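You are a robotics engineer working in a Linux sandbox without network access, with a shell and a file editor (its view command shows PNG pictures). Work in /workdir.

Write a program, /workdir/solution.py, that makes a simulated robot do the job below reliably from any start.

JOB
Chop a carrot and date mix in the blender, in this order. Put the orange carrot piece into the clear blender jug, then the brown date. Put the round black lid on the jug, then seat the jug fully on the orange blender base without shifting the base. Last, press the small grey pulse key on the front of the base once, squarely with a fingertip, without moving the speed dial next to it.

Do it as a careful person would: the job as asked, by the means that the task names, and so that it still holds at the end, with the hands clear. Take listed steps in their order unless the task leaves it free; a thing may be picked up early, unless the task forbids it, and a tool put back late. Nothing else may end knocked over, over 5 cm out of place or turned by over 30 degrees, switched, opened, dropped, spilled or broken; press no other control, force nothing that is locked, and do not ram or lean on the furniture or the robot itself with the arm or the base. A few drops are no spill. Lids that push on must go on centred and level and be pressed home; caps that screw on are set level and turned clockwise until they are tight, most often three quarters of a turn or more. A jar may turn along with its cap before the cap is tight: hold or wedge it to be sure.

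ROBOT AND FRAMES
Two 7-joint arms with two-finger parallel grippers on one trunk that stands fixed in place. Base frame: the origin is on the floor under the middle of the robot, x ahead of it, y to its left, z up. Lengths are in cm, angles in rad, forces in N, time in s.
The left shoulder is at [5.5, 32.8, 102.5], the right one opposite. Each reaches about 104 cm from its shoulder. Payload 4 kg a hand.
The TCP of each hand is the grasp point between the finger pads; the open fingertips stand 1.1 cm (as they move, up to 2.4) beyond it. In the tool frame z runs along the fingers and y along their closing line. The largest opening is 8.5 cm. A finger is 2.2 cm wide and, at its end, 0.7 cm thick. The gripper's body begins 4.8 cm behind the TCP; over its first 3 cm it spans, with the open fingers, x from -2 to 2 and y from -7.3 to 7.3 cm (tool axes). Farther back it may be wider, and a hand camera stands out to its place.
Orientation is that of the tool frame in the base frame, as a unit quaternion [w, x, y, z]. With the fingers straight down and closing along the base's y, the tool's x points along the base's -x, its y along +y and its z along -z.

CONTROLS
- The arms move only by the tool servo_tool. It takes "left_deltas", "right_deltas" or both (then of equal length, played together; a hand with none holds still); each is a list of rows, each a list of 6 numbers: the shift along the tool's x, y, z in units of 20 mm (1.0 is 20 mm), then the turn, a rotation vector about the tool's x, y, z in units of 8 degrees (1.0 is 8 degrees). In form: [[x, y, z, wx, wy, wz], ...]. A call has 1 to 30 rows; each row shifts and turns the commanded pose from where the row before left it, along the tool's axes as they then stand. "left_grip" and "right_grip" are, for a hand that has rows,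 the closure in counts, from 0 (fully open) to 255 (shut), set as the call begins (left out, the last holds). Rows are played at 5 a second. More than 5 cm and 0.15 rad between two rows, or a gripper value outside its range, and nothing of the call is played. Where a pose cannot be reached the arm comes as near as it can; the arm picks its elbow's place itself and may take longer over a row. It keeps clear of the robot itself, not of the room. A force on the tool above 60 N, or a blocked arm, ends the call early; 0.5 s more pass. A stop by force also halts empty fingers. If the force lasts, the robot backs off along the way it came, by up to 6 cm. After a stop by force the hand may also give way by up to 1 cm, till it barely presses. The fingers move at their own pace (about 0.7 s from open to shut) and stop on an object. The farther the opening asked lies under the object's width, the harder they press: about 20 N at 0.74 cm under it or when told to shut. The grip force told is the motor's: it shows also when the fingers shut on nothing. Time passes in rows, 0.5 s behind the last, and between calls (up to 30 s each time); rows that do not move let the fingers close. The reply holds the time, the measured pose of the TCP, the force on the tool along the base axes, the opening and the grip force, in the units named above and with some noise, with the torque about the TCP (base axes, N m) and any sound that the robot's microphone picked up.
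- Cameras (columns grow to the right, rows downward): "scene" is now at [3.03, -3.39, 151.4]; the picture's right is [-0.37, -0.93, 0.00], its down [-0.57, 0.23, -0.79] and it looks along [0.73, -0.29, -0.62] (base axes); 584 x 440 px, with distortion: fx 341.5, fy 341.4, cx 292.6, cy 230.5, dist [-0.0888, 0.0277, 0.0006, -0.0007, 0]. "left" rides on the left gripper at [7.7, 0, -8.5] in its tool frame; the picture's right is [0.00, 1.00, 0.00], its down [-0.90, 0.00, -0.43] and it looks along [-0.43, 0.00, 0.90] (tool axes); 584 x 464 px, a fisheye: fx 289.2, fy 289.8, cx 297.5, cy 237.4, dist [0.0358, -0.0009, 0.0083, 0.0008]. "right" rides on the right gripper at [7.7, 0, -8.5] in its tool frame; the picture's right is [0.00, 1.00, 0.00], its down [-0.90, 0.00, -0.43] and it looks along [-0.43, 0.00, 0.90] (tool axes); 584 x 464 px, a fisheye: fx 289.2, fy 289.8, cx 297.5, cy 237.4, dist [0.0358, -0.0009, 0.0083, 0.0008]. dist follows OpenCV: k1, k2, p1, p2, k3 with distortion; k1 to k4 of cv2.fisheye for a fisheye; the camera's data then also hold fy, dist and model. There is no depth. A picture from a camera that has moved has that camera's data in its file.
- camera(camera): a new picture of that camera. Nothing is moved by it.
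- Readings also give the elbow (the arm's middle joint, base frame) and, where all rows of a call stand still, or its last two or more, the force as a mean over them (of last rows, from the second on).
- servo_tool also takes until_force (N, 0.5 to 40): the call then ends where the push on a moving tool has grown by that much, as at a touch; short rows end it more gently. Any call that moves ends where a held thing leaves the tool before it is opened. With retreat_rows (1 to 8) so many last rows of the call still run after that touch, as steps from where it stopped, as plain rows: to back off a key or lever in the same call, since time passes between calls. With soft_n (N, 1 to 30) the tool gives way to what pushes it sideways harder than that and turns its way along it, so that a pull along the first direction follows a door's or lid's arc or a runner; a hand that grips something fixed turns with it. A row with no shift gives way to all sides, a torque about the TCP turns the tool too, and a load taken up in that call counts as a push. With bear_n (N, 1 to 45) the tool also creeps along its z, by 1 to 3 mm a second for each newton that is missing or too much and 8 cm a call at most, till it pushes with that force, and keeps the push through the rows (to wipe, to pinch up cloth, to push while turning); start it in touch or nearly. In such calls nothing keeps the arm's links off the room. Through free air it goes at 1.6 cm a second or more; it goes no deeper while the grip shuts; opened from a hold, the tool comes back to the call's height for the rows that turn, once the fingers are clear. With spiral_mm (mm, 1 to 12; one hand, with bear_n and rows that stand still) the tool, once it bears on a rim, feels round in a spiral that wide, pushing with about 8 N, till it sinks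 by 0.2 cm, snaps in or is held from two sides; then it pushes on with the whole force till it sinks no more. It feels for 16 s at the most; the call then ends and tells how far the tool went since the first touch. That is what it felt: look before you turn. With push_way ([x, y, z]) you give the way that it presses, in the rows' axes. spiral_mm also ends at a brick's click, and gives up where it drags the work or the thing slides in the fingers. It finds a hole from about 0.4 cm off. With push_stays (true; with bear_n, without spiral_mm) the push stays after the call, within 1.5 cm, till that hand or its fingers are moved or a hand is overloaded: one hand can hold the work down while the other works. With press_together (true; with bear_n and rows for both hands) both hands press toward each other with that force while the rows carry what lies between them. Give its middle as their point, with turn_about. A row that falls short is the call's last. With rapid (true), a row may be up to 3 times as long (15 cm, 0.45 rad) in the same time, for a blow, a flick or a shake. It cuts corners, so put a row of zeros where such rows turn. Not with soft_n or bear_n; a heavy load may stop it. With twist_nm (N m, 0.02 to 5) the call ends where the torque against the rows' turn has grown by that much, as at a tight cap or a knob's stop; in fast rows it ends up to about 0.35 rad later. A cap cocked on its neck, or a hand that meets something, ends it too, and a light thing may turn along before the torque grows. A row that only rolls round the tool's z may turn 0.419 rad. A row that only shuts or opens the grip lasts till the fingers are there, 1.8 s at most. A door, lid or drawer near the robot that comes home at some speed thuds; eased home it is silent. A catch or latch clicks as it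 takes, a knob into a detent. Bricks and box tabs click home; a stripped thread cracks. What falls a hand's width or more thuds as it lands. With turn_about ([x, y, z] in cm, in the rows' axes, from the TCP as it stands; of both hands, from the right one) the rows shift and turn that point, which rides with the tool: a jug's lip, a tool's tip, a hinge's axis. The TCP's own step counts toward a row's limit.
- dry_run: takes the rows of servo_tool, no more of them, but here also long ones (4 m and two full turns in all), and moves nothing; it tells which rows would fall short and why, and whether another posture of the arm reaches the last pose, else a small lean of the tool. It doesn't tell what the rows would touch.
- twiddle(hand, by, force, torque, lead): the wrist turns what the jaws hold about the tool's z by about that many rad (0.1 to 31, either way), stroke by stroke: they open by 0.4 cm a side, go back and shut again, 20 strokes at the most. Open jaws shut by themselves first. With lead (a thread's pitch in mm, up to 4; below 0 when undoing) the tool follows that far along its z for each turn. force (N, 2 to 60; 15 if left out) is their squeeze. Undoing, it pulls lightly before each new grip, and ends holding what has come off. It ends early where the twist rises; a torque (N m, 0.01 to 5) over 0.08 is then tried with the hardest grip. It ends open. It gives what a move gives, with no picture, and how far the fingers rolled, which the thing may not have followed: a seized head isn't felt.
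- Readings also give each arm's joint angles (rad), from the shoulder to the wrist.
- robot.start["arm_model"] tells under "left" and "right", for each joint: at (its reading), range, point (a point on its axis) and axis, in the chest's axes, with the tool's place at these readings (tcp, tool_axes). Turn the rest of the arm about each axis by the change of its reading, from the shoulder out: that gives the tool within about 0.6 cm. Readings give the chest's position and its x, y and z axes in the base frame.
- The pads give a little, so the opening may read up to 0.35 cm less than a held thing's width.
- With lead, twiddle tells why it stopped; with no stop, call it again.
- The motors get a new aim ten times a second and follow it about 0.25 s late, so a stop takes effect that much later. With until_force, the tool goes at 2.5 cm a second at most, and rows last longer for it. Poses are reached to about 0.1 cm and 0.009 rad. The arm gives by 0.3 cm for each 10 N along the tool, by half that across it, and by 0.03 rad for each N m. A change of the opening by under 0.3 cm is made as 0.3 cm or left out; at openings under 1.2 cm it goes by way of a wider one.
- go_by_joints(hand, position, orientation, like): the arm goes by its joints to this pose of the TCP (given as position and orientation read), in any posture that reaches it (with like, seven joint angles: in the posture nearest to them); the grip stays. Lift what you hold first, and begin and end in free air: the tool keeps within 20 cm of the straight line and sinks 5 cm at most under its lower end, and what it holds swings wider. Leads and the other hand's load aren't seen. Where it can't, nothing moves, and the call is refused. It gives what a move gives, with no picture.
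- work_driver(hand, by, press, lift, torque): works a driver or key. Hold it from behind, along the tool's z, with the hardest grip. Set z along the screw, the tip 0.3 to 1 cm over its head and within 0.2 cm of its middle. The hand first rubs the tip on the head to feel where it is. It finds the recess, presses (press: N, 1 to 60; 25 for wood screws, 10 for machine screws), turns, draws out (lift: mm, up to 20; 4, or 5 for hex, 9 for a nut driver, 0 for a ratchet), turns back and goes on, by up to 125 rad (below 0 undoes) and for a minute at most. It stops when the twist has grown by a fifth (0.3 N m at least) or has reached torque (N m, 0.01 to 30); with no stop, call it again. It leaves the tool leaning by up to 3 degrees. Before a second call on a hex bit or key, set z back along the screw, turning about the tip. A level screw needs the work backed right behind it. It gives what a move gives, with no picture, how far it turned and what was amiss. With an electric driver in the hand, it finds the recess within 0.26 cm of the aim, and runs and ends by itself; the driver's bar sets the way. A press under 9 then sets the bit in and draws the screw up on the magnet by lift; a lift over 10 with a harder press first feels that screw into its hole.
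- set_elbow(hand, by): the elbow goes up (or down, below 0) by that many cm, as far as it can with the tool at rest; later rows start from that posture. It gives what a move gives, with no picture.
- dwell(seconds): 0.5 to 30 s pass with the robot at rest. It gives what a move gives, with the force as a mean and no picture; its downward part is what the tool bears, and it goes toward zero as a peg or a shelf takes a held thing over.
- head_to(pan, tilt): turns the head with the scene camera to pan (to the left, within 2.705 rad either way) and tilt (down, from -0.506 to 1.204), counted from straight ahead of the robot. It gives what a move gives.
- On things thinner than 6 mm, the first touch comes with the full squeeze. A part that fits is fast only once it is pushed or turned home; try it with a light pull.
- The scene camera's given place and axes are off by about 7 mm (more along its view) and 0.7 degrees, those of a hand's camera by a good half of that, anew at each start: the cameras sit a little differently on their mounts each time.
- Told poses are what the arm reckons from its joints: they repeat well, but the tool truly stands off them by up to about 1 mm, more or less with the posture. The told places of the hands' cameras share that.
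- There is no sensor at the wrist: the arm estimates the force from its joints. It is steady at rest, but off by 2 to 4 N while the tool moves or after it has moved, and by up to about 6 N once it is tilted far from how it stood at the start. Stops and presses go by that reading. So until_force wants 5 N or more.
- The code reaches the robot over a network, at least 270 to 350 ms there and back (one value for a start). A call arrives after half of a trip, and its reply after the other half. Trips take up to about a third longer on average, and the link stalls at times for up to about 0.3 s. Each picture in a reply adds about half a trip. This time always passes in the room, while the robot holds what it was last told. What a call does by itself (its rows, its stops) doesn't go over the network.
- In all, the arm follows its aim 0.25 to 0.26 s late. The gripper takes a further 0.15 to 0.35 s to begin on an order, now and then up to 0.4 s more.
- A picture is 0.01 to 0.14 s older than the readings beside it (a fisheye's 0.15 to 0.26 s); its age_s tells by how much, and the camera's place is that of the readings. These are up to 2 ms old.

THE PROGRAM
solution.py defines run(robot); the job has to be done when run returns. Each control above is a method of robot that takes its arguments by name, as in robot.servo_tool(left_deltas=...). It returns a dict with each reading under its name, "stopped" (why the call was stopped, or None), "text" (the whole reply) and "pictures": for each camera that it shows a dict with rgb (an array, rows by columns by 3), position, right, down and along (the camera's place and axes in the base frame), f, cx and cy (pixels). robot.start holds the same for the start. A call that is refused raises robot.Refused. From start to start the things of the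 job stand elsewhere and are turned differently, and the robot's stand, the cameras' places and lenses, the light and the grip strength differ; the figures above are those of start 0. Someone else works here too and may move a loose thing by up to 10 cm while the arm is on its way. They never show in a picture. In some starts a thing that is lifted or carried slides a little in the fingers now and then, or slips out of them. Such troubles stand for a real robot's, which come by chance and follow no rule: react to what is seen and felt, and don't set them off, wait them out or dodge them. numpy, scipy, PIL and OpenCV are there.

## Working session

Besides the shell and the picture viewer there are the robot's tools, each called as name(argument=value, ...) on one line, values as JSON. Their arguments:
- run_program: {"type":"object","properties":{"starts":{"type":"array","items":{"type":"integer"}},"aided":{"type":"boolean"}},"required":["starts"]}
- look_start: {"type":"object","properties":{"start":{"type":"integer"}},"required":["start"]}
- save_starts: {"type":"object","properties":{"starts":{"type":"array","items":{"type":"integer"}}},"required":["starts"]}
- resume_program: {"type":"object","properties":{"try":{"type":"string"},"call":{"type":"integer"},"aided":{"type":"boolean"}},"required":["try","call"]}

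Start 0 reads:
time: 0.0
left_position: [37.39, 33.51, 112.97]
left_orientation: [0.001, 0.001, 1.0, 0.0]
left_ft_force: [0.0, 0.0, 0.0]
left_ft_torque: [0.0, 0.0, 0.0]
left_gripper_width: 8.51
left_grasp_force: 0.0
left_joint angles: [-1.913, -0.38, -1.335, 1.567, -0.372, 1.66, -2.58]
left_elbow: [10.5, 17.38, 141.3]
right_position: [37.39, -33.49, 112.94]
right_orientation: [0.001, -0.001, 1.0, 0.001]
right_ft_force: [0.0, 0.0, 0.0]
right_ft_torque: [0.0, 0.0, 0.0]
right_gripper_width: 8.51
right_grasp_force: 0.0
right_joint angles: [-1.908, -0.37, -1.344, 1.567, -0.363, 1.653, -2.594]
right_elbow: [10.19, -17.8, 141.49]
chest position: [0.02, 0.02, 102.47]
chest axes: [[1.0, 0.0, 0.0], [0.0, 1.0, 0.0], [0.0, 0.0, 1.0]]
head pan, tilt: [-0.374, 0.663]
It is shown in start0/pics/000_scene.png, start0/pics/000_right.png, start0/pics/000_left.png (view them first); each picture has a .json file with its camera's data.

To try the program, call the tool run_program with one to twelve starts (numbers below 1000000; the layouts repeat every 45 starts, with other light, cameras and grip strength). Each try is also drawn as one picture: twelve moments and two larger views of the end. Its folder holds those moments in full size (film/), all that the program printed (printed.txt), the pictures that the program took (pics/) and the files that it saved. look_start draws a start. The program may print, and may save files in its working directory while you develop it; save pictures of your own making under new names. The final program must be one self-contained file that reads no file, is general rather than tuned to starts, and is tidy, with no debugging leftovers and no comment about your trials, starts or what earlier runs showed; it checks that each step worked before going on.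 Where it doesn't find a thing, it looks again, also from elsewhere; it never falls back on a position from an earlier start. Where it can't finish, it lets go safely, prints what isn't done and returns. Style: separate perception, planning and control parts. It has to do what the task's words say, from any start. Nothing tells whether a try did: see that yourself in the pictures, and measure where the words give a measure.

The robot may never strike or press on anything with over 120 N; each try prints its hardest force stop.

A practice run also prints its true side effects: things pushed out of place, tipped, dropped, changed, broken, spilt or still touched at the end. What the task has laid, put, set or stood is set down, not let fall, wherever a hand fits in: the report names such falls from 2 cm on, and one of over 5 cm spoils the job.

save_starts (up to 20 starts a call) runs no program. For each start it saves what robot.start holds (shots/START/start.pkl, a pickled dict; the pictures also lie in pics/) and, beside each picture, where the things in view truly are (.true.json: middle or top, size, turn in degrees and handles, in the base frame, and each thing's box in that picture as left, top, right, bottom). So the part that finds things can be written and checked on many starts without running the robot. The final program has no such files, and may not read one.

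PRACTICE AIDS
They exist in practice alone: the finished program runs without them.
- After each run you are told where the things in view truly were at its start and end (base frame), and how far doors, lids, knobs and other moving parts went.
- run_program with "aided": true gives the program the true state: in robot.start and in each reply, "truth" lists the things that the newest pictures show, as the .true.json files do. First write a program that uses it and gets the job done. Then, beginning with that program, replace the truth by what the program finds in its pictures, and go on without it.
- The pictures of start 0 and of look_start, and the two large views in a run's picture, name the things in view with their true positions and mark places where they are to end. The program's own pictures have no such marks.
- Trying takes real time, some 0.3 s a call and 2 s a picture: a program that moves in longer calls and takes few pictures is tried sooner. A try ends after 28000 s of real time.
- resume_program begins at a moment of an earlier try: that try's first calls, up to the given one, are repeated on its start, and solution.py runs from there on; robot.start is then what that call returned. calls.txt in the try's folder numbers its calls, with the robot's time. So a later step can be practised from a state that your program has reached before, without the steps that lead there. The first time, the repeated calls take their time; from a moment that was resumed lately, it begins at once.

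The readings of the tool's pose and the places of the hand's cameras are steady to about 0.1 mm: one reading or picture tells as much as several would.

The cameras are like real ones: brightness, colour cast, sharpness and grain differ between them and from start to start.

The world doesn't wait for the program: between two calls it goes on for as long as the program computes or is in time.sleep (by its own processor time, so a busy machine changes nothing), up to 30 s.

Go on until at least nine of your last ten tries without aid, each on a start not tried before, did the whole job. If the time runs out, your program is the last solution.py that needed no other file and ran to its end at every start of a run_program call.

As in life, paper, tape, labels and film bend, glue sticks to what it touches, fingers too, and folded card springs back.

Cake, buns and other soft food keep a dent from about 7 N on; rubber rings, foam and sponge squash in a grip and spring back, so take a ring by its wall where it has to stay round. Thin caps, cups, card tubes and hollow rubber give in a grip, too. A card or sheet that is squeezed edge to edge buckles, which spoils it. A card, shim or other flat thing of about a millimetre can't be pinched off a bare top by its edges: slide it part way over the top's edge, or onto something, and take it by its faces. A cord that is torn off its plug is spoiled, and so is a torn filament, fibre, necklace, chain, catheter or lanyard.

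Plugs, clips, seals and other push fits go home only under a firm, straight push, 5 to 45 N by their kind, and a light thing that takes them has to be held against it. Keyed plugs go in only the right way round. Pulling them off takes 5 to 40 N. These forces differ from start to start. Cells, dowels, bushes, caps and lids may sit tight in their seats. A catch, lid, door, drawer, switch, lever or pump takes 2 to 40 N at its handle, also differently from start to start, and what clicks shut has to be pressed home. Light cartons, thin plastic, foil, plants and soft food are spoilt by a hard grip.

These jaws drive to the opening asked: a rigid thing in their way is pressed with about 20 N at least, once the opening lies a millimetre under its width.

```bash
cd /workdir; ls -laR . | head -50; cat start0/pics/*.json; nproc; free -g; python3 -c "import cv2, numpy, scipy, sys; print(cv2.__version__, numpy.__version__, scipy.__version__, sys.version)"; pip list 2>/dev/null
```

```text
.:
total 16
drwxr-xr-x  4 agent agent 4096 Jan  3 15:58 .
drwxr-xr-x 22 root  root  4096 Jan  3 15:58 ..
drwxr-xr-x  2 agent agent 4096 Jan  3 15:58 pics
drwxr-xr-x  3 agent agent 4096 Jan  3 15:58 start0

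./pics:
total 8
drwxr-xr-x 2 agent agent 4096 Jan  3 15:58 .
drwxr-xr-x 4 agent agent 4096 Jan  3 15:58 ..

./start0:
total 12
drwxr-xr-x 3 agent agent 4096 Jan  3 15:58 .
drwxr-xr-x 4 agent agent 4096 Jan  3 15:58 ..
drwxr-xr-x 2 agent agent 4096 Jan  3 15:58 pics

./start0/pics:
total 1132
drwxr-xr-x 2 agent agent   4096 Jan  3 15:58 .
drwxr-xr-x 3 agent agent   4096 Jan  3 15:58 ..
-rw-r--r-- 1 agent agent    271 Jan  1  1970 000_left.json
-rw-r--r-- 1 agent agent 369251 Jan  1  1970 000_left.png
-rw-r--r-- 1 agent agent    269 Jan  1  1970 000_right.json
-rw-r--r-- 1 agent agent 376356 Jan  1  1970 000_right.png
-rw-r--r-- 1 agent agent    273 Jan  1  1970 000_scene.json
-rw-r--r-- 1 agent agent 387625 Jan  1  1970 000_scene.png
{"position": [29.77, 33.46, 121.25], "right": [0.0004, 1.0, -0.0006], "down": [0.9016, -0.0002, 0.4326], "along": [0.4326, -0.0008, -0.9016], "f": 289.2, "cx": 297.5, "cy": 237.4, "fy": 289.8, "dist": [0.0358, -0.0009, 0.0083, 0.0008], "model": "fisheye", "age_s": 0.205}{"position": [29.67, -33.56, 121.43], "right": [-0.0022, 1.0, 0.001], "down": [0.9016, 0.0015, 0.4327], "along": [0.4327, 0.0019, -0.9016], "f": 289.2, "cx": 297.5, "cy": 237.4, "fy": 289.8, "dist": [0.0358, -0.0009, 0.0083, 0.0008], "model": "fisheye", "age_s": 0.193}{"position": [3.03, -3.39, 151.4], "right": [-0.3656, -0.9308, 0.0], "down": [-0.5735, 0.2253, -0.7876], "along": [0.7331, -0.288, -0.6162], "f": 341.5, "cx": 292.6, "cy": 230.5, "fy": 341.4, "dist": [-0.0888, 0.0277, 0.0006, -0.0007, 0], "model": "radial", "age_s": 0.081}2
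               total        used        free      shared  buff/cache   available
Mem:               3           0           3           0           0           3
Swap:              0           0           0
4.12.0 2.3.5 1.16.1 3.13.15 (main, Aug  5 2026, 12:25:43) [GCC 15.3.0]
```

View /workdir/start0/pics/000_scene.png

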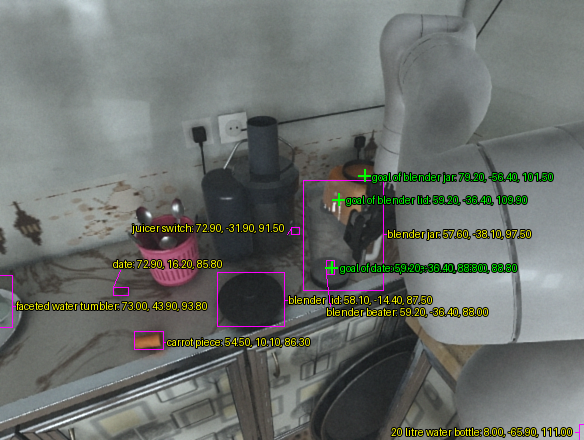

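View /workdir/start0/pics/000_right.png

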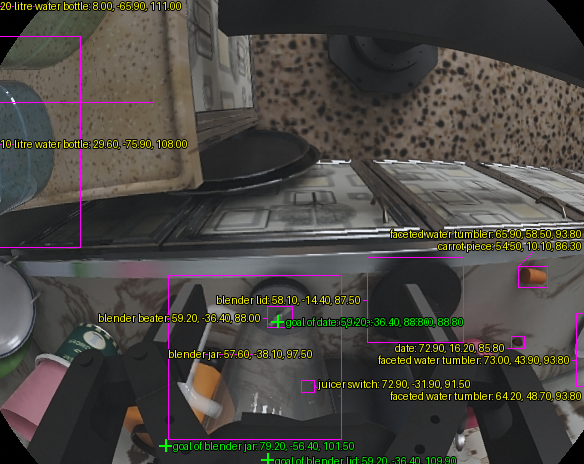

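View /workdir/start0/pics/000_left.png

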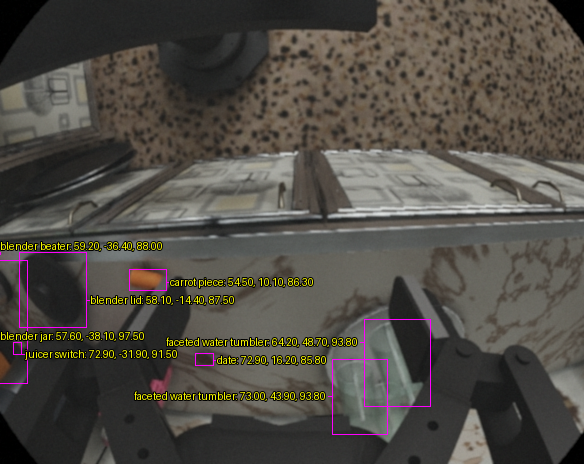

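save_starts(starts=[0,1,2,3,4,5,6,7,8,9,10,11,12,13,14,15,16,17,18,19])

```text
shots/0: start.pkl, pics/000_scene.true.json, pics/000_right.true.json, pics/000_left.true.json
shots/1: start.pkl, pics/000_scene.true.json, pics/000_right.true.json, pics/000_left.true.json
shots/2: start.pkl, pics/000_scene.true.json, pics/000_right.true.json, pics/000_left.true.json
shots/3: start.pkl, pics/000_scene.true.json, pics/000_right.true.json, pics/000_left.true.json
shots/4: start.pkl, pics/000_scene.true.json, pics/000_right.true.json, pics/000_left.true.json
shots/5: start.pkl, pics/000_scene.true.json, pics/000_right.true.json, pics/000_left.true.json
shots/6: start.pkl, pics/000_scene.true.json, pics/000_right.true.json, pics/000_left.true.json
shots/7: start.pkl, pics/000_scene.true.json, pics/000_right.true.json, pics/000_left.true.json
shots/8: start.pkl, pics/000_scene.true.json, pics/000_right.true.json, pics/000_left.true.json
shots/9: start.pkl, pics/000_scene.true.json, pics/000_right.true.json, pics/000_left.true.json
shots/10: start.pkl, pics/000_scene.true.json, pics/000_right.true.json, pics/000_left.true.json
shots/11: start.pkl, pics/000_scene.true.json, pics/000_right.true.json, pics/000_left.true.json
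shots/12: start.pkl, pics/000_scene.true.json, pics/000_right.true.json, pics/000_left.true.json
shots/13: start.pkl, pics/000_scene.true.json, pics/000_right.true.json, pics/000_left.true.json
shots/14: start.pkl, pics/000_scene.true.json, pics/000_right.true.json, pics/000_left.true.json
shots/15: start.pkl, pics/000_scene.true.json, pics/000_right.true.json, pics/000_left.true.json
shots/16: start.pkl, pics/000_scene.true.json, pics/000_right.true.json, pics/000_left.true.json
shots/17: start.pkl, pics/000_scene.true.json, pics/000_right.true.json, pics/000_left.true.json
shots/18: start.pkl, pics/000_scene.true.json, pics/000_right.true.json, pics/000_left.true.json
shots/19: start.pkl, pics/000_scene.true.json, pics/000_right.true.json, pics/000_left.true.json
```

look_start(start=1)

```text
time: 0.0
left_position: [37.35, 33.53, 112.95]
left_orientation: [0.0, 0.0, 1.0, 0.0]
left_ft_force: [0.0, 0.0, 0.0]
left_ft_torque: [0.0, 0.0, 0.0]
left_gripper_width: 8.51
left_grasp_force: 0.1
left_joint angles: [-1.203, 0.482, -1.81, 1.567, 0.469, 1.684, 2.562]
left_elbow: [11.6, 51.1, 140.11]
right_position: [37.29, -33.57, 112.89]
right_orientation: [-0.001, 0.0, 1.0, 0.0]
right_ft_force: [0.0, 0.0, 0.0]
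right_ft_torque: [0.0, 0.0, 0.0]
right_gripper_width: 8.51
right_grasp_force: 0.1
right_joint angles: [-1.23, 0.436, -1.773, 1.569, 0.429, 1.658, 2.62]
right_elbow: [10.5, -49.69, 140.89]
chest position: [-0.0, 0.0, 102.49]
chest axes: [[1.0, 0.0, 0.0], [0.0, 1.0, 0.0], [0.0, 0.0, 1.0]]
head pan, tilt: [-0.368, 0.668]
pictures: runs/002_start1/pics/000_scene.png, runs/002_start1/pics/000_right.png, runs/002_start1/pics/000_left.png
```

```bash
cd /workdir; ls -R shots/0 runs; cat shots/0/pics/000_scene.true.json; echo; cat shots/0/pics/000_right.true.json; python3 -c "
import pickle
s=pickle.load(open('shots/0/start.pkl','rb'))
for k,v in s.items():
    if k!='pictures': print(k, repr(v))
print({k:(v if k!='rgb' else v.shape) for k,v in s['pictures']['scene'].items()})
"
```

```text
runs:
002_start1

runs/002_start1:
pics

runs/002_start1/pics:
000_left.json
000_left.png
000_right.json
000_right.png
000_scene.json
000_scene.png

shots/0:
pics
start.pkl

shots/0/pics:
000_left.json
000_left.png
000_left.true.json
000_right.json
000_right.png
000_right.true.json
000_scene.json
000_scene.png
000_scene.true.json
{"time_s": 0.0, "things": [{"name": "carrot piece", "centre": [54.5, 10.1, 86.3], "size": [3.0, 3.0, 5.5], "yaw": -177.0, "tilt": 92, "foot_top_z": [84.5, 88.1], "box": [134, 331, 163, 349]}, {"name": "blender jar", "centre": [57.6, -38.1, 97.5], "size": [15.0, 18.8, 25.0], "yaw": 138.0, "tilt": 0, "foot_top_z": [84.9, 110.0], "handles": [[52.0, -44.2, 100.7]], "box": [303, 180, 383, 290]}, {"name": "date", "centre": [72.9, 16.2, 85.8], "size": [3.8, 1.9, 1.8], "yaw": 74.0, "tilt": 12, "foot_top_z": [84.7, 87.0], "box": [113, 287, 128, 295]}, {"name": "blender lid", "centre": [58.1, -14.4, 87.5], "size": [16.0, 16.0, 5.2], "yaw": -177.0, "tilt": 0, "foot_top_z": [84.9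, 90.1], "handles": [[58.1, -14.4, 89.1]], "box": [217, 272, 284, 326]}, {"name": "blender jar mouth", "top": [59.2, -36.4, 109.9], "size": [14.0, 14.0], "yaw": 138.0}, {"name": "blender drive", "top": [79.2, -56.4, 101.5], "size": [11.6, 11.6], "yaw": -87.0}, {"name": "blender beater", "centre": [59.2, -36.4, 88.0], "moves": "turns", "axis": [0.0, 0.0, 1.0], "pivot": [59.2, -36.4, 87.9], "now": -0.0, "shut_open": [0.0, 360.0], "box": [326, 260, 334, 274]}, {"name": "faceted water tumbler", "centre": [64.2, 48.7, 93.8], "size": [7.0, 7.0, 11.0], "yaw": -177.0, "tilt": 180, "foot_top_z": [88.3, 99.3]}, {"name": "faceted water tumbler", "centre": [73.0, 43.9, 93.8], "size": [7.0, 7.0, 11.0], "yaw": -177.0, "tilt": 180, "foot_top_z": [88.3, 99.3], "box": [-18, 275, 12, 327]}, {"name": "juicer switch", "centre": [72.9, -31.9, 91.5], "handles": [[72.5, -32.2, 91.2]], "moves": "turns", "axis": [-0.58, 0.81, 0.0], "pivot": [73.9, -31.2, 91.9], "now": -0.0, "shut_open": [0.0, 44.0], "box": [291, 227, 299, 234]}, {"name": "faceted water tumbler", "centre": [65.9, 58.5, 93.8], "size": [7.0, 7.0, 11.0], "yaw": -177.0, "tilt": 180, "foot_top_z": [88.3, 99.3]}, {"name": "10 litre water bottle", "centre": [29.6, -75.9, 108.0], "size": [18.4, 18.4, 40.0], "yaw": -177.0, "tilt": 0, "foot_top_z": [88.0, 128.0]}, {"name": "20 litre water bottle", "centre": [8.0, -65.9, 111.0], "size": [25.6, 25.6, 46.0], "yaw": -177.0, "tilt": 0, "foot_top_z": [88.0, 134.0], "box": [579, 424, 599, 463]}]}
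{"time_s": 0.0, "things": [{"name": "carrot piece", "centre": [54.5, 10.1, 86.3], "size": [3.0, 3.0, 5.5], "yaw": -177.0, "tilt": 92, "foot_top_z": [84.5, 88.1], "box": [518, 266, 547, 287]}, {"name": "blender jar", "centre": [57.6, -38.1, 97.5], "size": [15.0, 18.8, 25.0], "yaw": 138.0, "tilt": 0, "foot_top_z": [84.9, 110.0], "handles": [[52.0, -44.2, 100.7]], "box": [168, 275, 341, 439]}, {"name": "date", "centre": [72.9, 16.2, 85.8], "size": [3.8, 1.9, 1.8], "yaw": 74.0, "tilt": 12, "foot_top_z": [84.7, 87.0], "box": [511, 336, 524, 348]}, {"name": "blender lid", "centre": [58.1, -14.4, 87.5], "size": [16.0, 16.0, 5.2], "yaw": -177.0, "tilt": 0, "foot_top_z": [84.9, 90.1], "handles": [[58.1, -14.4, 89.1]], "box": [367, 257, 463, 342]}, {"name": "blender jar mouth", "top": [59.2, -36.4, 109.9], "size": [14.0, 14.0], "yaw": 138.0}, {"name": "blender drive", "top": [79.2, -56.4, 101.5], "size": [11.6, 11.6], "yaw": -87.0}, {"name": "blender beater", "centre": [59.2, -36.4, 88.0], "moves": "turns", "axis": [0.0, 0.0, 1.0], "pivot": [59.2, -36.4, 87.9], "now": -0.0, "shut_open": [0.0, 360.0], "box": [267, 306, 292, 327]}, {"name": "faceted water tumbler", "centre": [64.2, 48.7, 93.8], "size": [7.0, 7.0, 11.0], "yaw": -177.0, "tilt": 180, "foot_top_z": [88.3, 99.3], "box": [606, 290, 644, 347]}, {"name": "faceted water tumbler", "centre": [73.0, 43.9, 93.8], "size": [7.0, 7.0, 11.0], "yaw": -177.0, "tilt": 180, "foot_top_z": [88.3, 99.3], "box": [576, 313, 638, 386]}, {"name": "juicer switch", "centre": [72.9, -31.9, 91.5], "handles": [[72.5, -32.2, 91.2]], "moves": "turns", "axis": [-0.58, 0.81, 0.0], "pivot": [73.9, -31.2, 91.9], "now": -0.0, "shut_open": [0.0, 44.0], "box": [301, 380, 314, 392]}, {"name": "faceted water tumbler", "centre": [65.9, 58.5, 93.8], "size": [7.0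, 7.0, 11.0], "yaw": -177.0, "tilt": 180, "foot_top_z": [88.3, 99.3], "box": [623, 295, 644, 331]}, {"name": "10 litre water bottle", "centre": [29.6, -75.9, 108.0], "size": [18.4, 18.4, 40.0], "yaw": -177.0, "tilt": 0, "foot_top_z": [88.0, 128.0], "box": [-52, 36, 80, 247]}, {"name": "20 litre water bottle", "centre": [8.0, -65.9, 111.0], "size": [25.6, 25.6, 46.0], "yaw": -177.0, "tilt": 0, "foot_top_z": [88.0, 134.0], "box": [-36, -95, 153, 102]}]}stopped None
text 'time: 0.0\nleft_position: [37.39, 33.51, 112.97]\nleft_orientation: [0.001, 0.001, 1.0, 0.0]\nleft_ft_force: [0.0, 0.0, 0.0]\nleft_ft_torque: [0.0, 0.0, 0.0]\nleft_gripper_width: 8.51\nleft_grasp_force: 0.0\nleft_joint angles: [-1.913, -0.38, -1.335, 1.567, -0.372, 1.66, -2.58]\nleft_elbow: [10.5, 17.38, 141.3]\nright_position: [37.39, -33.49, 112.94]\nright_orientation: [0.001, -0.001, 1.0, 0.001]\nright_ft_force: [0.0, 0.0, 0.0]\nright_ft_torque: [0.0, 0.0, 0.0]\nright_gripper_width: 8.51\nright_grasp_force: 0.0\nright_joint angles: [-1.908, -0.37, -1.344, 1.567, -0.363, 1.653, -2.594]\nright_elbow: [10.19, -17.8, 141.49]\nchest position: [0.02, 0.02, 102.47]\nchest axes: [[1.0, 0.0, 0.0], [0.0, 1.0, 0.0], [0.0, 0.0, 1.0]]\nhead pan, tilt: [-0.374, 0.663]'
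time 0.0
left_position [37.39, 33.51, 112.97]
left_orientation [0.001, 0.001, 1.0, 0.0]
left_ft_force [0.0, 0.0, 0.0]
left_ft_torque [0.0, 0.0, 0.0]
left_gripper_width 8.51
left_grasp_force 0.0
left_joint angles [-1.913, -0.38, -1.335, 1.567, -0.372, 1.66, -2.58]
left_elbow [10.5, 17.38, 141.3]
right_position [37.39, -33.49, 112.94]
right_orientation [0.001, -0.001, 1.0, 0.001]
right_ft_force [0.0, 0.0, 0.0]
right_ft_torque [0.0, 0.0, 0.0]
right_gripper_width 8.51
right_grasp_force 0.0
right_joint angles [-1.908, -0.37, -1.344, 1.567, -0.363, 1.653, -2.594]
right_elbow [10.19, -17.8, 141.49]
chest position [0.02, 0.02, 102.47]
chest axes [[1.0, 0.0, 0.0], [0.0, 1.0, 0.0], [0.0, 0.0, 1.0]]
head pan, tilt [-0.374, 0.663]
arm_model {'left': {'at': [-1.91306, -0.38013, -1.33518, 1.56765, -0.37193, 1.65911, -2.58047], 'range': [[-3.05433, 3.05433], [-2.19911, 2.19911], [-3.05433, 3.05433], [0.03491, 2.53073], [-3.05433, 3.05433], [-2.04204, 2.04204], [-3.05433, 3.05433]], 'point': [[6.0, 33.0, -12.84], [5.49, 32.82, 0.0], [7.51, 25.25, 19.54], [10.46, 17.41, 38.84], [28.38, 27.95, 40.48], [37.33, 33.54, 41.43], [37.37, 33.52, 24.68]], 'axis': [[0.0, 0.0, -1.0], [-0.942, -0.3355, 0.0], [0.1245, -0.3495, 0.9286], [-0.5229, 0.7723, 0.3608], [0.8437, 0.5294, 0.0895], [-0.5314, 0.8471, -0.0013], [0.0018, -0.0004, -1.0]], 'slides': [False, False, False, False, False, False, False], 'tcp': [37.39, 33.51, 10.48], 'tool_axes': [[-1.0, 0.0009, -0.0018], [0.0009, 1.0, -0.0004], [0.0018, -0.0004, -1.0]]}, 'right': {'at': [-1.90712, -0.36966, -1.3446, 1.56818, -0.36285, 1.65352, -2.59304], 'range': [[-3.05433, 3.05433], [-2.19911, 2.19911], [-3.05433, 3.05433], [0.03491, 2.53073], [-3.05433, 3.05433], [-2.04204, 2.04204], [-3.05433, 3.05433]], 'point': [[6.0, -33.0, -12.84], [5.49, -32.82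, 0.0], [7.4, -25.44, 19.62], [10.23, -17.77, 39.01], [28.3, -28.07, 40.53], [37.33, -33.54, 41.41], [37.36, -33.51, 24.67]], 'axis': [[0.0, 0.0, 1.0], [0.944, -0.3301, 0.0], [-0.1192, -0.341, -0.9325], [0.5117, 0.7838, -0.352], [-0.8512, 0.5182, -0.0835], [0.5199, 0.8542, 0.0017], [-0.0017, -0.001, 1.0]], 'slides': [False, False, False, False, False, False, False], 'tcp': [37.39, -33.49, 10.46], 'tool_axes': [[-1.0, -0.0018, -0.0017], [-0.0018, 1.0, 0.001], [0.0017, 0.001, -1.0]]}}
{'position': array([  3.03,  -3.39, 151.4 ]), 'right': array([-0.3656, -0.9308,  0.    ]), 'down': array([-0.5735,  0.2253, -0.7876]), 'along': array([ 0.7331, -0.288 , -0.6162]), 'f': 341.5, 'cx': 292.6, 'cy': 230.5, 'fy': 341.4, 'dist': array([-0.0888,  0.0277,  0.0006, -0.0007,  0.    ]), 'model': 'radial', 'age_s': 0.081, 'rgb': (440, 584, 3)}
```

View /workdir/runs/002_start1/pics/000_scene.png

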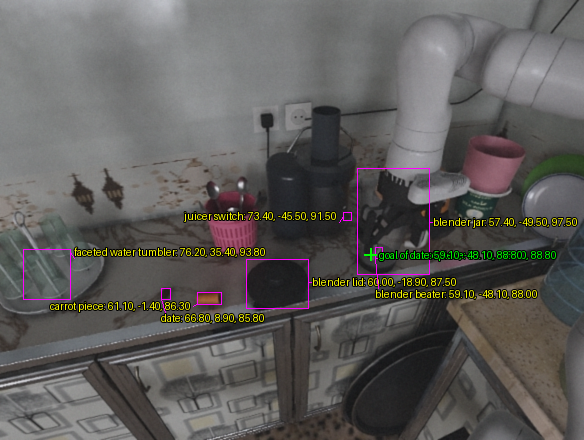

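save_starts(starts=[20,21,22,23,24,25,26,27,28,29,30,31,32,33,34])

```text
shots/20: start.pkl, pics/000_scene.true.json, pics/000_right.true.json, pics/000_left.true.json
shots/21: start.pkl, pics/000_scene.true.json, pics/000_right.true.json, pics/000_left.true.json
shots/22: start.pkl, pics/000_scene.true.json, pics/000_right.true.json, pics/000_left.true.json
shots/23: start.pkl, pics/000_scene.true.json, pics/000_right.true.json, pics/000_left.true.json
shots/24: start.pkl, pics/000_scene.true.json, pics/000_right.true.json, pics/000_left.true.json
shots/25: start.pkl, pics/000_scene.true.json, pics/000_right.true.json, pics/000_left.true.json
shots/26: start.pkl, pics/000_scene.true.json, pics/000_right.true.json, pics/000_left.true.json
shots/27: start.pkl, pics/000_scene.true.json, pics/000_right.true.json, pics/000_left.true.json
shots/28: start.pkl, pics/000_scene.true.json, pics/000_right.true.json, pics/000_left.true.json
shots/29: start.pkl, pics/000_scene.true.json, pics/000_right.true.json, pics/000_left.true.json
shots/30: start.pkl, pics/000_scene.true.json, pics/000_right.true.json, pics/000_left.true.json
shots/31: start.pkl, pics/000_scene.true.json, pics/000_right.true.json, pics/000_left.true.json
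shots/32: start.pkl, pics/000_scene.true.json, pics/000_right.true.json, pics/000_left.true.json
shots/33: start.pkl, pics/000_scene.true.json, pics/000_right.true.json, pics/000_left.true.json
shots/34: start.pkl, pics/000_scene.true.json, pics/000_right.true.json, pics/000_left.true.json
```

```bash
cd /workdir; cat > tab.py <<'E'
import json,glob,pickle
names=set()
for s in range(35):
    T={}
    for c in ['scene','right','left']:
        for t in json.load(open(f'shots/{s}/pics/000_{c}.true.json'))['things']:
            T[t['name']]=t; names.add(t['name'])
    st=pickle.load(open(f'shots/{s}/start.pkl','rb'))
    def f(n):
        t=T.get(n)
        if not t: return '--'
        p=t.get('centre',t.get('top'))
        return f"{p} {t.get('yaw','')}"
    print(s,'car',f('carrot piece'),'date',f('date'),'lid',f('blender lid'),'mouth',f('blender jar mouth'),'drive',f('blender drive'), 'elb',st['right_elbow'][1], st['head pan, tilt'])
print(names)
E
python3 tab.py
python3 - <<'E'
from PIL import Image
for k in range(2):
    W=Image.new('RGB',(584*3,440*3))
    for i in range(9):
        W.paste(Image.open(f'/workdir/shots/{k*9+i}/pics/000_scene.png'),(584*(i%3),440*(i//3)))
    W.save(f'/workdir/pics/m{k}.png')
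E
```

```text
0 car [54.5, 10.1, 86.3] -177.0 date [72.9, 16.2, 85.8] 74.0 lid [58.1, -14.4, 87.5] -177.0 mouth [59.2, -36.4, 109.9] 138.0 drive [79.2, -56.4, 101.5] -87.0 elb -17.8 [-0.374, 0.663]
1 car [61.1, -1.4, 86.3] 175.0 date [66.8, 8.9, 85.8] 158.0 lid [60.0, -18.9, 87.5] 83.0 mouth -- drive -- elb -49.69 [-0.368, 0.668]
2 car [29.8, 51.0, 86.3] -133.0 date [43.2, 47.0, 85.8] -154.0 lid [49.5, 36.1, 87.5] -133.0 mouth [65.8, 21.2, 109.9] -178.0 drive [94.1, 21.0, 101.5] -43.0 elb -30.39 [0.531, 0.702]
3 car [58.8, 0.4, 86.3] 176.0 date [56.0, 11.5, 85.8] 20.0 lid [59.4, -24.4, 87.5] 176.0 mouth -- drive [75.1, -68.7, 101.5] -94.0 elb -28.09 [-0.393, 0.749]
4 car [59.0, 8.8, 86.3] -173.0 date [70.2, 11.2, 85.8] -158.0 lid [64.3, -15.4, 87.5] -173.0 mouth [66.9, -37.2, 109.9] 142.0 drive [88.3, -55.8, 101.5] -83.0 elb -20.49 [-0.457, 0.719]
5 car [56.5, 5.7, 86.3] 178.0 date [66.6, 6.9, 85.8] 2.0 lid [58.2, -19.0, 87.5] 178.0 mouth [57.6, -41.0, 109.9] 133.0 drive [76.1, -62.5, 101.5] -92.0 elb -20.51 [-0.276, 0.586]
6 car [32.3, 48.1, 86.3] -133.0 date [30.4, 54.5, 85.8] 67.0 lid [51.9, 32.9, 87.5] -133.0 mouth [67.9, 17.8, 109.9] -178.0 drive [96.2, 17.2, 101.5] -43.0 elb -33.61 [0.44, 0.749]
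7 car [58.0, 9.1, 86.3] -178.0 date [66.8, 2.7, 85.8] 133.0 lid [61.3, -15.5, 87.5] -178.0 mouth [62.1, -37.5, 109.9] 137.0 drive [81.9, -57.8, 101.5] -88.0 elb -20.52 [-0.365, 0.663]
8 car [56.2, 11.8, 86.3] -174.0 date [64.9, 6.1, 85.8] -55.0 lid [60.9, -12.6, 87.5] -174.0 mouth [63.1, -34.5, 109.9] 141.0 drive [84.1, -53.5, 101.5] -84.0 elb -17.7 [-0.269, 0.571]
9 car [55.9, 1.4, 86.3] -179.0 date [62.9, 0.0, 85.8] -73.0 lid [58.7, -23.3, 87.5] -179.0 mouth -- drive -- elb -20.51 [-0.274, 0.641]
10 car [59.7, 6.9, 86.3] -179.0 date [70.2, 11.1, 85.8] -71.0 lid [62.4, -17.8, 87.5] -179.0 mouth [62.6, -39.8, 109.9] 136.0 drive [81.9, -60.5, 101.5] -89.0 elb -49.68 [-0.424, 0.784]
11 car [61.4, 2.1, 86.3] 175.0 date [55.4, -7.9, 85.8] -66.0 lid [61.6, -22.7, 87.5] 175.0 mouth -- drive -- elb -49.6 [-0.415, 0.747]
12 car [55.6, 6.1, 86.3] -179.0 date [51.9, -5.8, 85.8] -107.0 lid [58.6, -18.5, 87.5] -179.0 mouth [59.1, -40.5, 109.9] 136.0 drive [78.6, -61.0, 101.5] -89.0 elb -49.6 [-0.428, 0.665]
13 car [58.9, 3.1, 86.3] -178.0 date [64.4, 10.0, 85.8] 58.0 lid [61.9, -21.5, 87.5] -178.0 mouth [62.5, -43.5, 109.9] 137.0 drive [82.1, -63.9, 101.5] -88.0 elb -49.61 [-0.442, 0.705]
14 car [58.8, 11.7, 86.3] -174.0 date [64.2, 22.8, 85.8] 99.0 lid [60.9, -12.7, 87.5] 6.0 mouth [66.2, -34.5, 109.9] 141.0 drive [87.3, -53.3, 101.5] -84.0 elb -20.5 [-0.194, 0.602]
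15 car [37.7, 43.7, 86.3] -140.0 date [51.7, 39.6, 85.8] -104.0 lid [55.4, 26.4, 87.5] -140.0 mouth [69.7, 9.7, 109.9] 175.0 drive [97.8, 6.0, 101.5] -50.0 elb -34.07 [0.34, 0.674]
16 car [61.8, -1.4, 86.3] 174.0 date [61.8, -8.2, 85.8] -177.0 lid [61.5, -26.2, 87.5] 174.0 mouth -- drive -- elb -20.51 [-0.546, 0.588]
17 car [57.1, 4.2, 86.3] 177.0 date [53.6, -7.5, 85.8] -9.0 lid [58.1, -20.6, 87.5] 177.0 mouth -- drive -- elb -22.71 [-0.627, 0.857]
18 car [56.4, 7.7, 86.3] -178.0 date [62.8, 2.8, 85.8] -69.0 lid [57.2, -13.5, 87.5] -91.0 mouth [60.6, -38.8, 109.9] 137.0 drive [80.4, -59.1, 101.5] -88.0 elb -49.71 [-0.314, 0.7]
19 car [56.9, 5.7, 86.3] 178.0 date [67.3, 1.3, 85.8] 38.0 lid [56.3, -16.9, 87.5] 92.0 mouth [57.4, -41.1, 109.9] 133.0 drive -- elb -22.7 [-0.405, 0.675]
20 car [54.8, 13.2, 86.3] -174.0 date [62.9, 6.2, 85.8] -140.0 lid [59.6, -11.1, 87.5] -174.0 mouth [61.8, -33.0, 109.9] 141.0 drive [82.8, -52.0, 101.5] -84.0 elb -49.69 [-0.175, 0.731]
21 car [54.7, 2.9, 86.3] -180.0 date [68.0, 7.2, 85.8] 57.0 lid [57.2, -21.8, 87.5] -180.0 mouth -- drive [76.4, -64.7, 101.5] -90.0 elb -49.7 [-0.543, 0.653]
22 car [56.5, 6.2, 86.3] 180.0 date [55.9, -0.3, 85.8] 63.0 lid [58.8, -18.4, 87.5] 180.0 mouth [58.7, -40.4, 109.9] 135.0 drive -- elb -49.69 [-0.312, 0.805]
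23 car [59.7, -0.4, 86.3] 177.0 date [64.2, 6.4, 85.8] 153.0 lid [58.8, -24.2, 87.5] -84.0 mouth -- drive -- elb -49.6 [-0.555, 0.724]
24 car [60.2, 4.3, 86.3] -178.0 date [58.5, 12.1, 85.8] 85.0 lid [63.5, -20.3, 87.5] -178.0 mouth [64.2, -42.3, 109.9] 137.0 drive [84.0, -62.6, 101.5] -88.0 elb -22.7 [-0.415, 0.599]
25 car [59.1, 6.6, 86.3] -176.0 date [61.2, -1.0, 85.8] 79.0 lid [61.3, -16.2, 87.5] -84.0 mouth -- drive -- elb -22.7 [-0.532, 0.756]
26 car [51.1, -37.5, 86.3] 139.0 date [58.2, -43.9, 85.8] -136.0 lid [36.8, -57.7, 87.5] 139.0 mouth [22.4, -74.3, 109.9] 94.0 drive [23.0, -102.6, 101.5] -131.0 elb -21.32 [-1.107, 0.63]
27 car [34.9, 43.6, 86.3] -138.0 date [42.8, 47.5, 85.8] -160.0 lid [53.2, 26.9, 87.5] -138.0 mouth [68.0, 10.6, 109.9] 177.0 drive [96.2, 7.9, 101.5] -48.0 elb -34.1 [0.412, 0.63]
28 car [57.1, 2.5, 86.3] 176.0 date [66.2, 5.2, 85.8] 115.0 lid [57.9, -22.3, 87.5] 176.0 mouth -- drive -- elb -49.6 [-0.511, 0.627]
29 car [58.4, 10.9, 86.3] -175.0 date [56.8, 19.8, 85.8] -132.0 lid [62.8, -13.5, 87.5] -175.0 mouth [64.6, -35.4, 109.9] 140.0 drive [85.2, -54.8, 101.5] -85.0 elb -20.5 [-0.332, 0.567]
30 car [62.9, 7.9, 86.3] -179.0 date [58.6, -1.4, 85.8] 52.0 lid [65.8, -16.8, 87.5] -179.0 mouth -- drive -- elb -9.01 [-0.384, 0.723]
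31 car [57.2, 11.8, 86.3] -173.0 date [67.1, 14.4, 85.8] 80.0 lid [62.4, -12.4, 87.5] -173.0 mouth [64.9, -34.3, 109.9] 142.0 drive [86.2, -52.9, 101.5] -83.0 elb -49.62 [-0.346, 0.592]
32 car [33.8, 50.8, 86.3] -133.0 date [38.6, 57.8, 85.8] -163.0 lid [53.6, 35.8, 87.5] -133.0 mouth [69.8, 20.9, 109.9] -178.0 drive [98.1, 20.7, 101.5] -43.0 elb -33.6 [0.377, 0.71]
33 car [61.1, 12.8, 86.3] -173.0 date [67.5, 9.1, 85.8] 10.0 lid [66.3, -11.4, 87.5] -173.0 mouth [68.9, -33.3, 109.9] 142.0 drive [90.2, -51.9, 101.5] -83.0 elb -49.61 [-0.211, 0.677]
34 car [60.9, 0.4, 86.3] 175.0 date [62.0, -7.2, 85.8] -52.0 lid [61.3, -24.4, 87.5] 175.0 mouth -- drive -- elb -21.3 [-0.6, 0.742]
{'faceted water tumbler', 'date', 'lid', 'blender jar', 'juicer switch', '10 litre water bottle', '20 litre water bottle', 'blender lid', 'dish liquid bottle', 'cutlery basket', 'carrot piece', 'blender speed dial', 'blender pulse key', 'blender jar mouth', 'blender drive', 'deep plastic bowl', 'steel table spoon', 'blender', 'centrifugal juicer', 'blender beater'}
```

View /workdir/pics/m0.png

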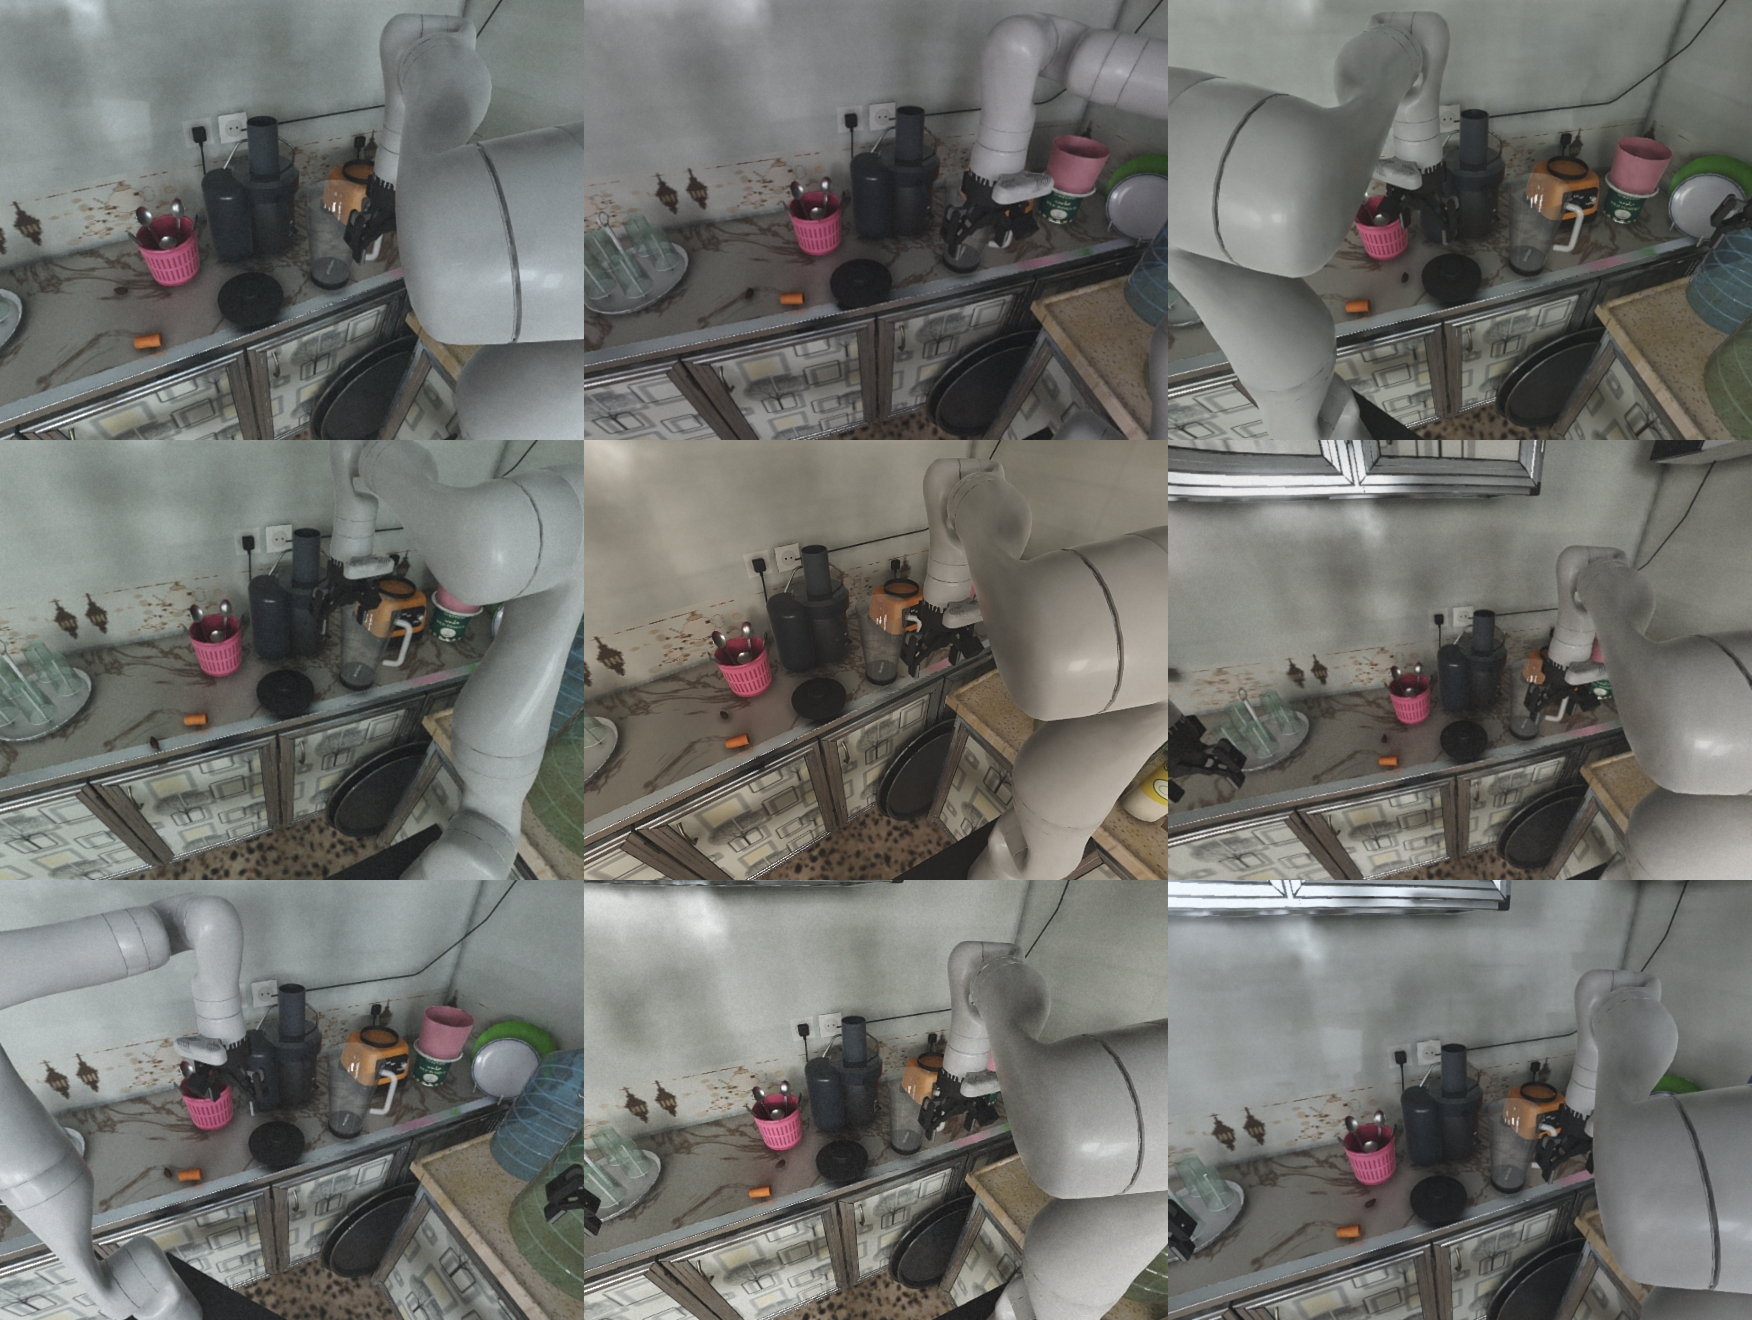

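save_starts(starts=[35,36,37,38,39,40,41,42,43,44,45,47,71,90,116])

```text
shots/35: start.pkl, pics/000_scene.true.json, pics/000_right.true.json, pics/000_left.true.json
shots/36: start.pkl, pics/000_scene.true.json, pics/000_right.true.json, pics/000_left.true.json
shots/37: start.pkl, pics/000_scene.true.json, pics/000_right.true.json, pics/000_left.true.json
shots/38: start.pkl, pics/000_scene.true.json, pics/000_right.true.json, pics/000_left.true.json
shots/39: start.pkl, pics/000_scene.true.json, pics/000_right.true.json, pics/000_left.true.json
shots/40: start.pkl, pics/000_scene.true.json, pics/000_right.true.json, pics/000_left.true.json
shots/41: start.pkl, pics/000_scene.true.json, pics/000_right.true.json, pics/000_left.true.json
shots/42: start.pkl, pics/000_scene.true.json, pics/000_right.true.json, pics/000_left.true.json
shots/43: start.pkl, pics/000_scene.true.json, pics/000_right.true.json, pics/000_left.true.json
shots/44: start.pkl, pics/000_scene.true.json, pics/000_right.true.json, pics/000_left.true.json
shots/45: start.pkl, pics/000_scene.true.json, pics/000_right.true.json, pics/000_left.true.json
shots/47: start.pkl, pics/000_scene.true.json, pics/000_right.true.json, pics/000_left.true.json
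shots/71: start.pkl, pics/000_scene.true.json, pics/000_right.true.json, pics/000_left.true.json
shots/90: start.pkl, pics/000_scene.true.json, pics/000_right.true.json, pics/000_left.true.json
shots/116: start.pkl, pics/000_scene.true.json, pics/000_right.true.json, pics/000_left.true.json
```

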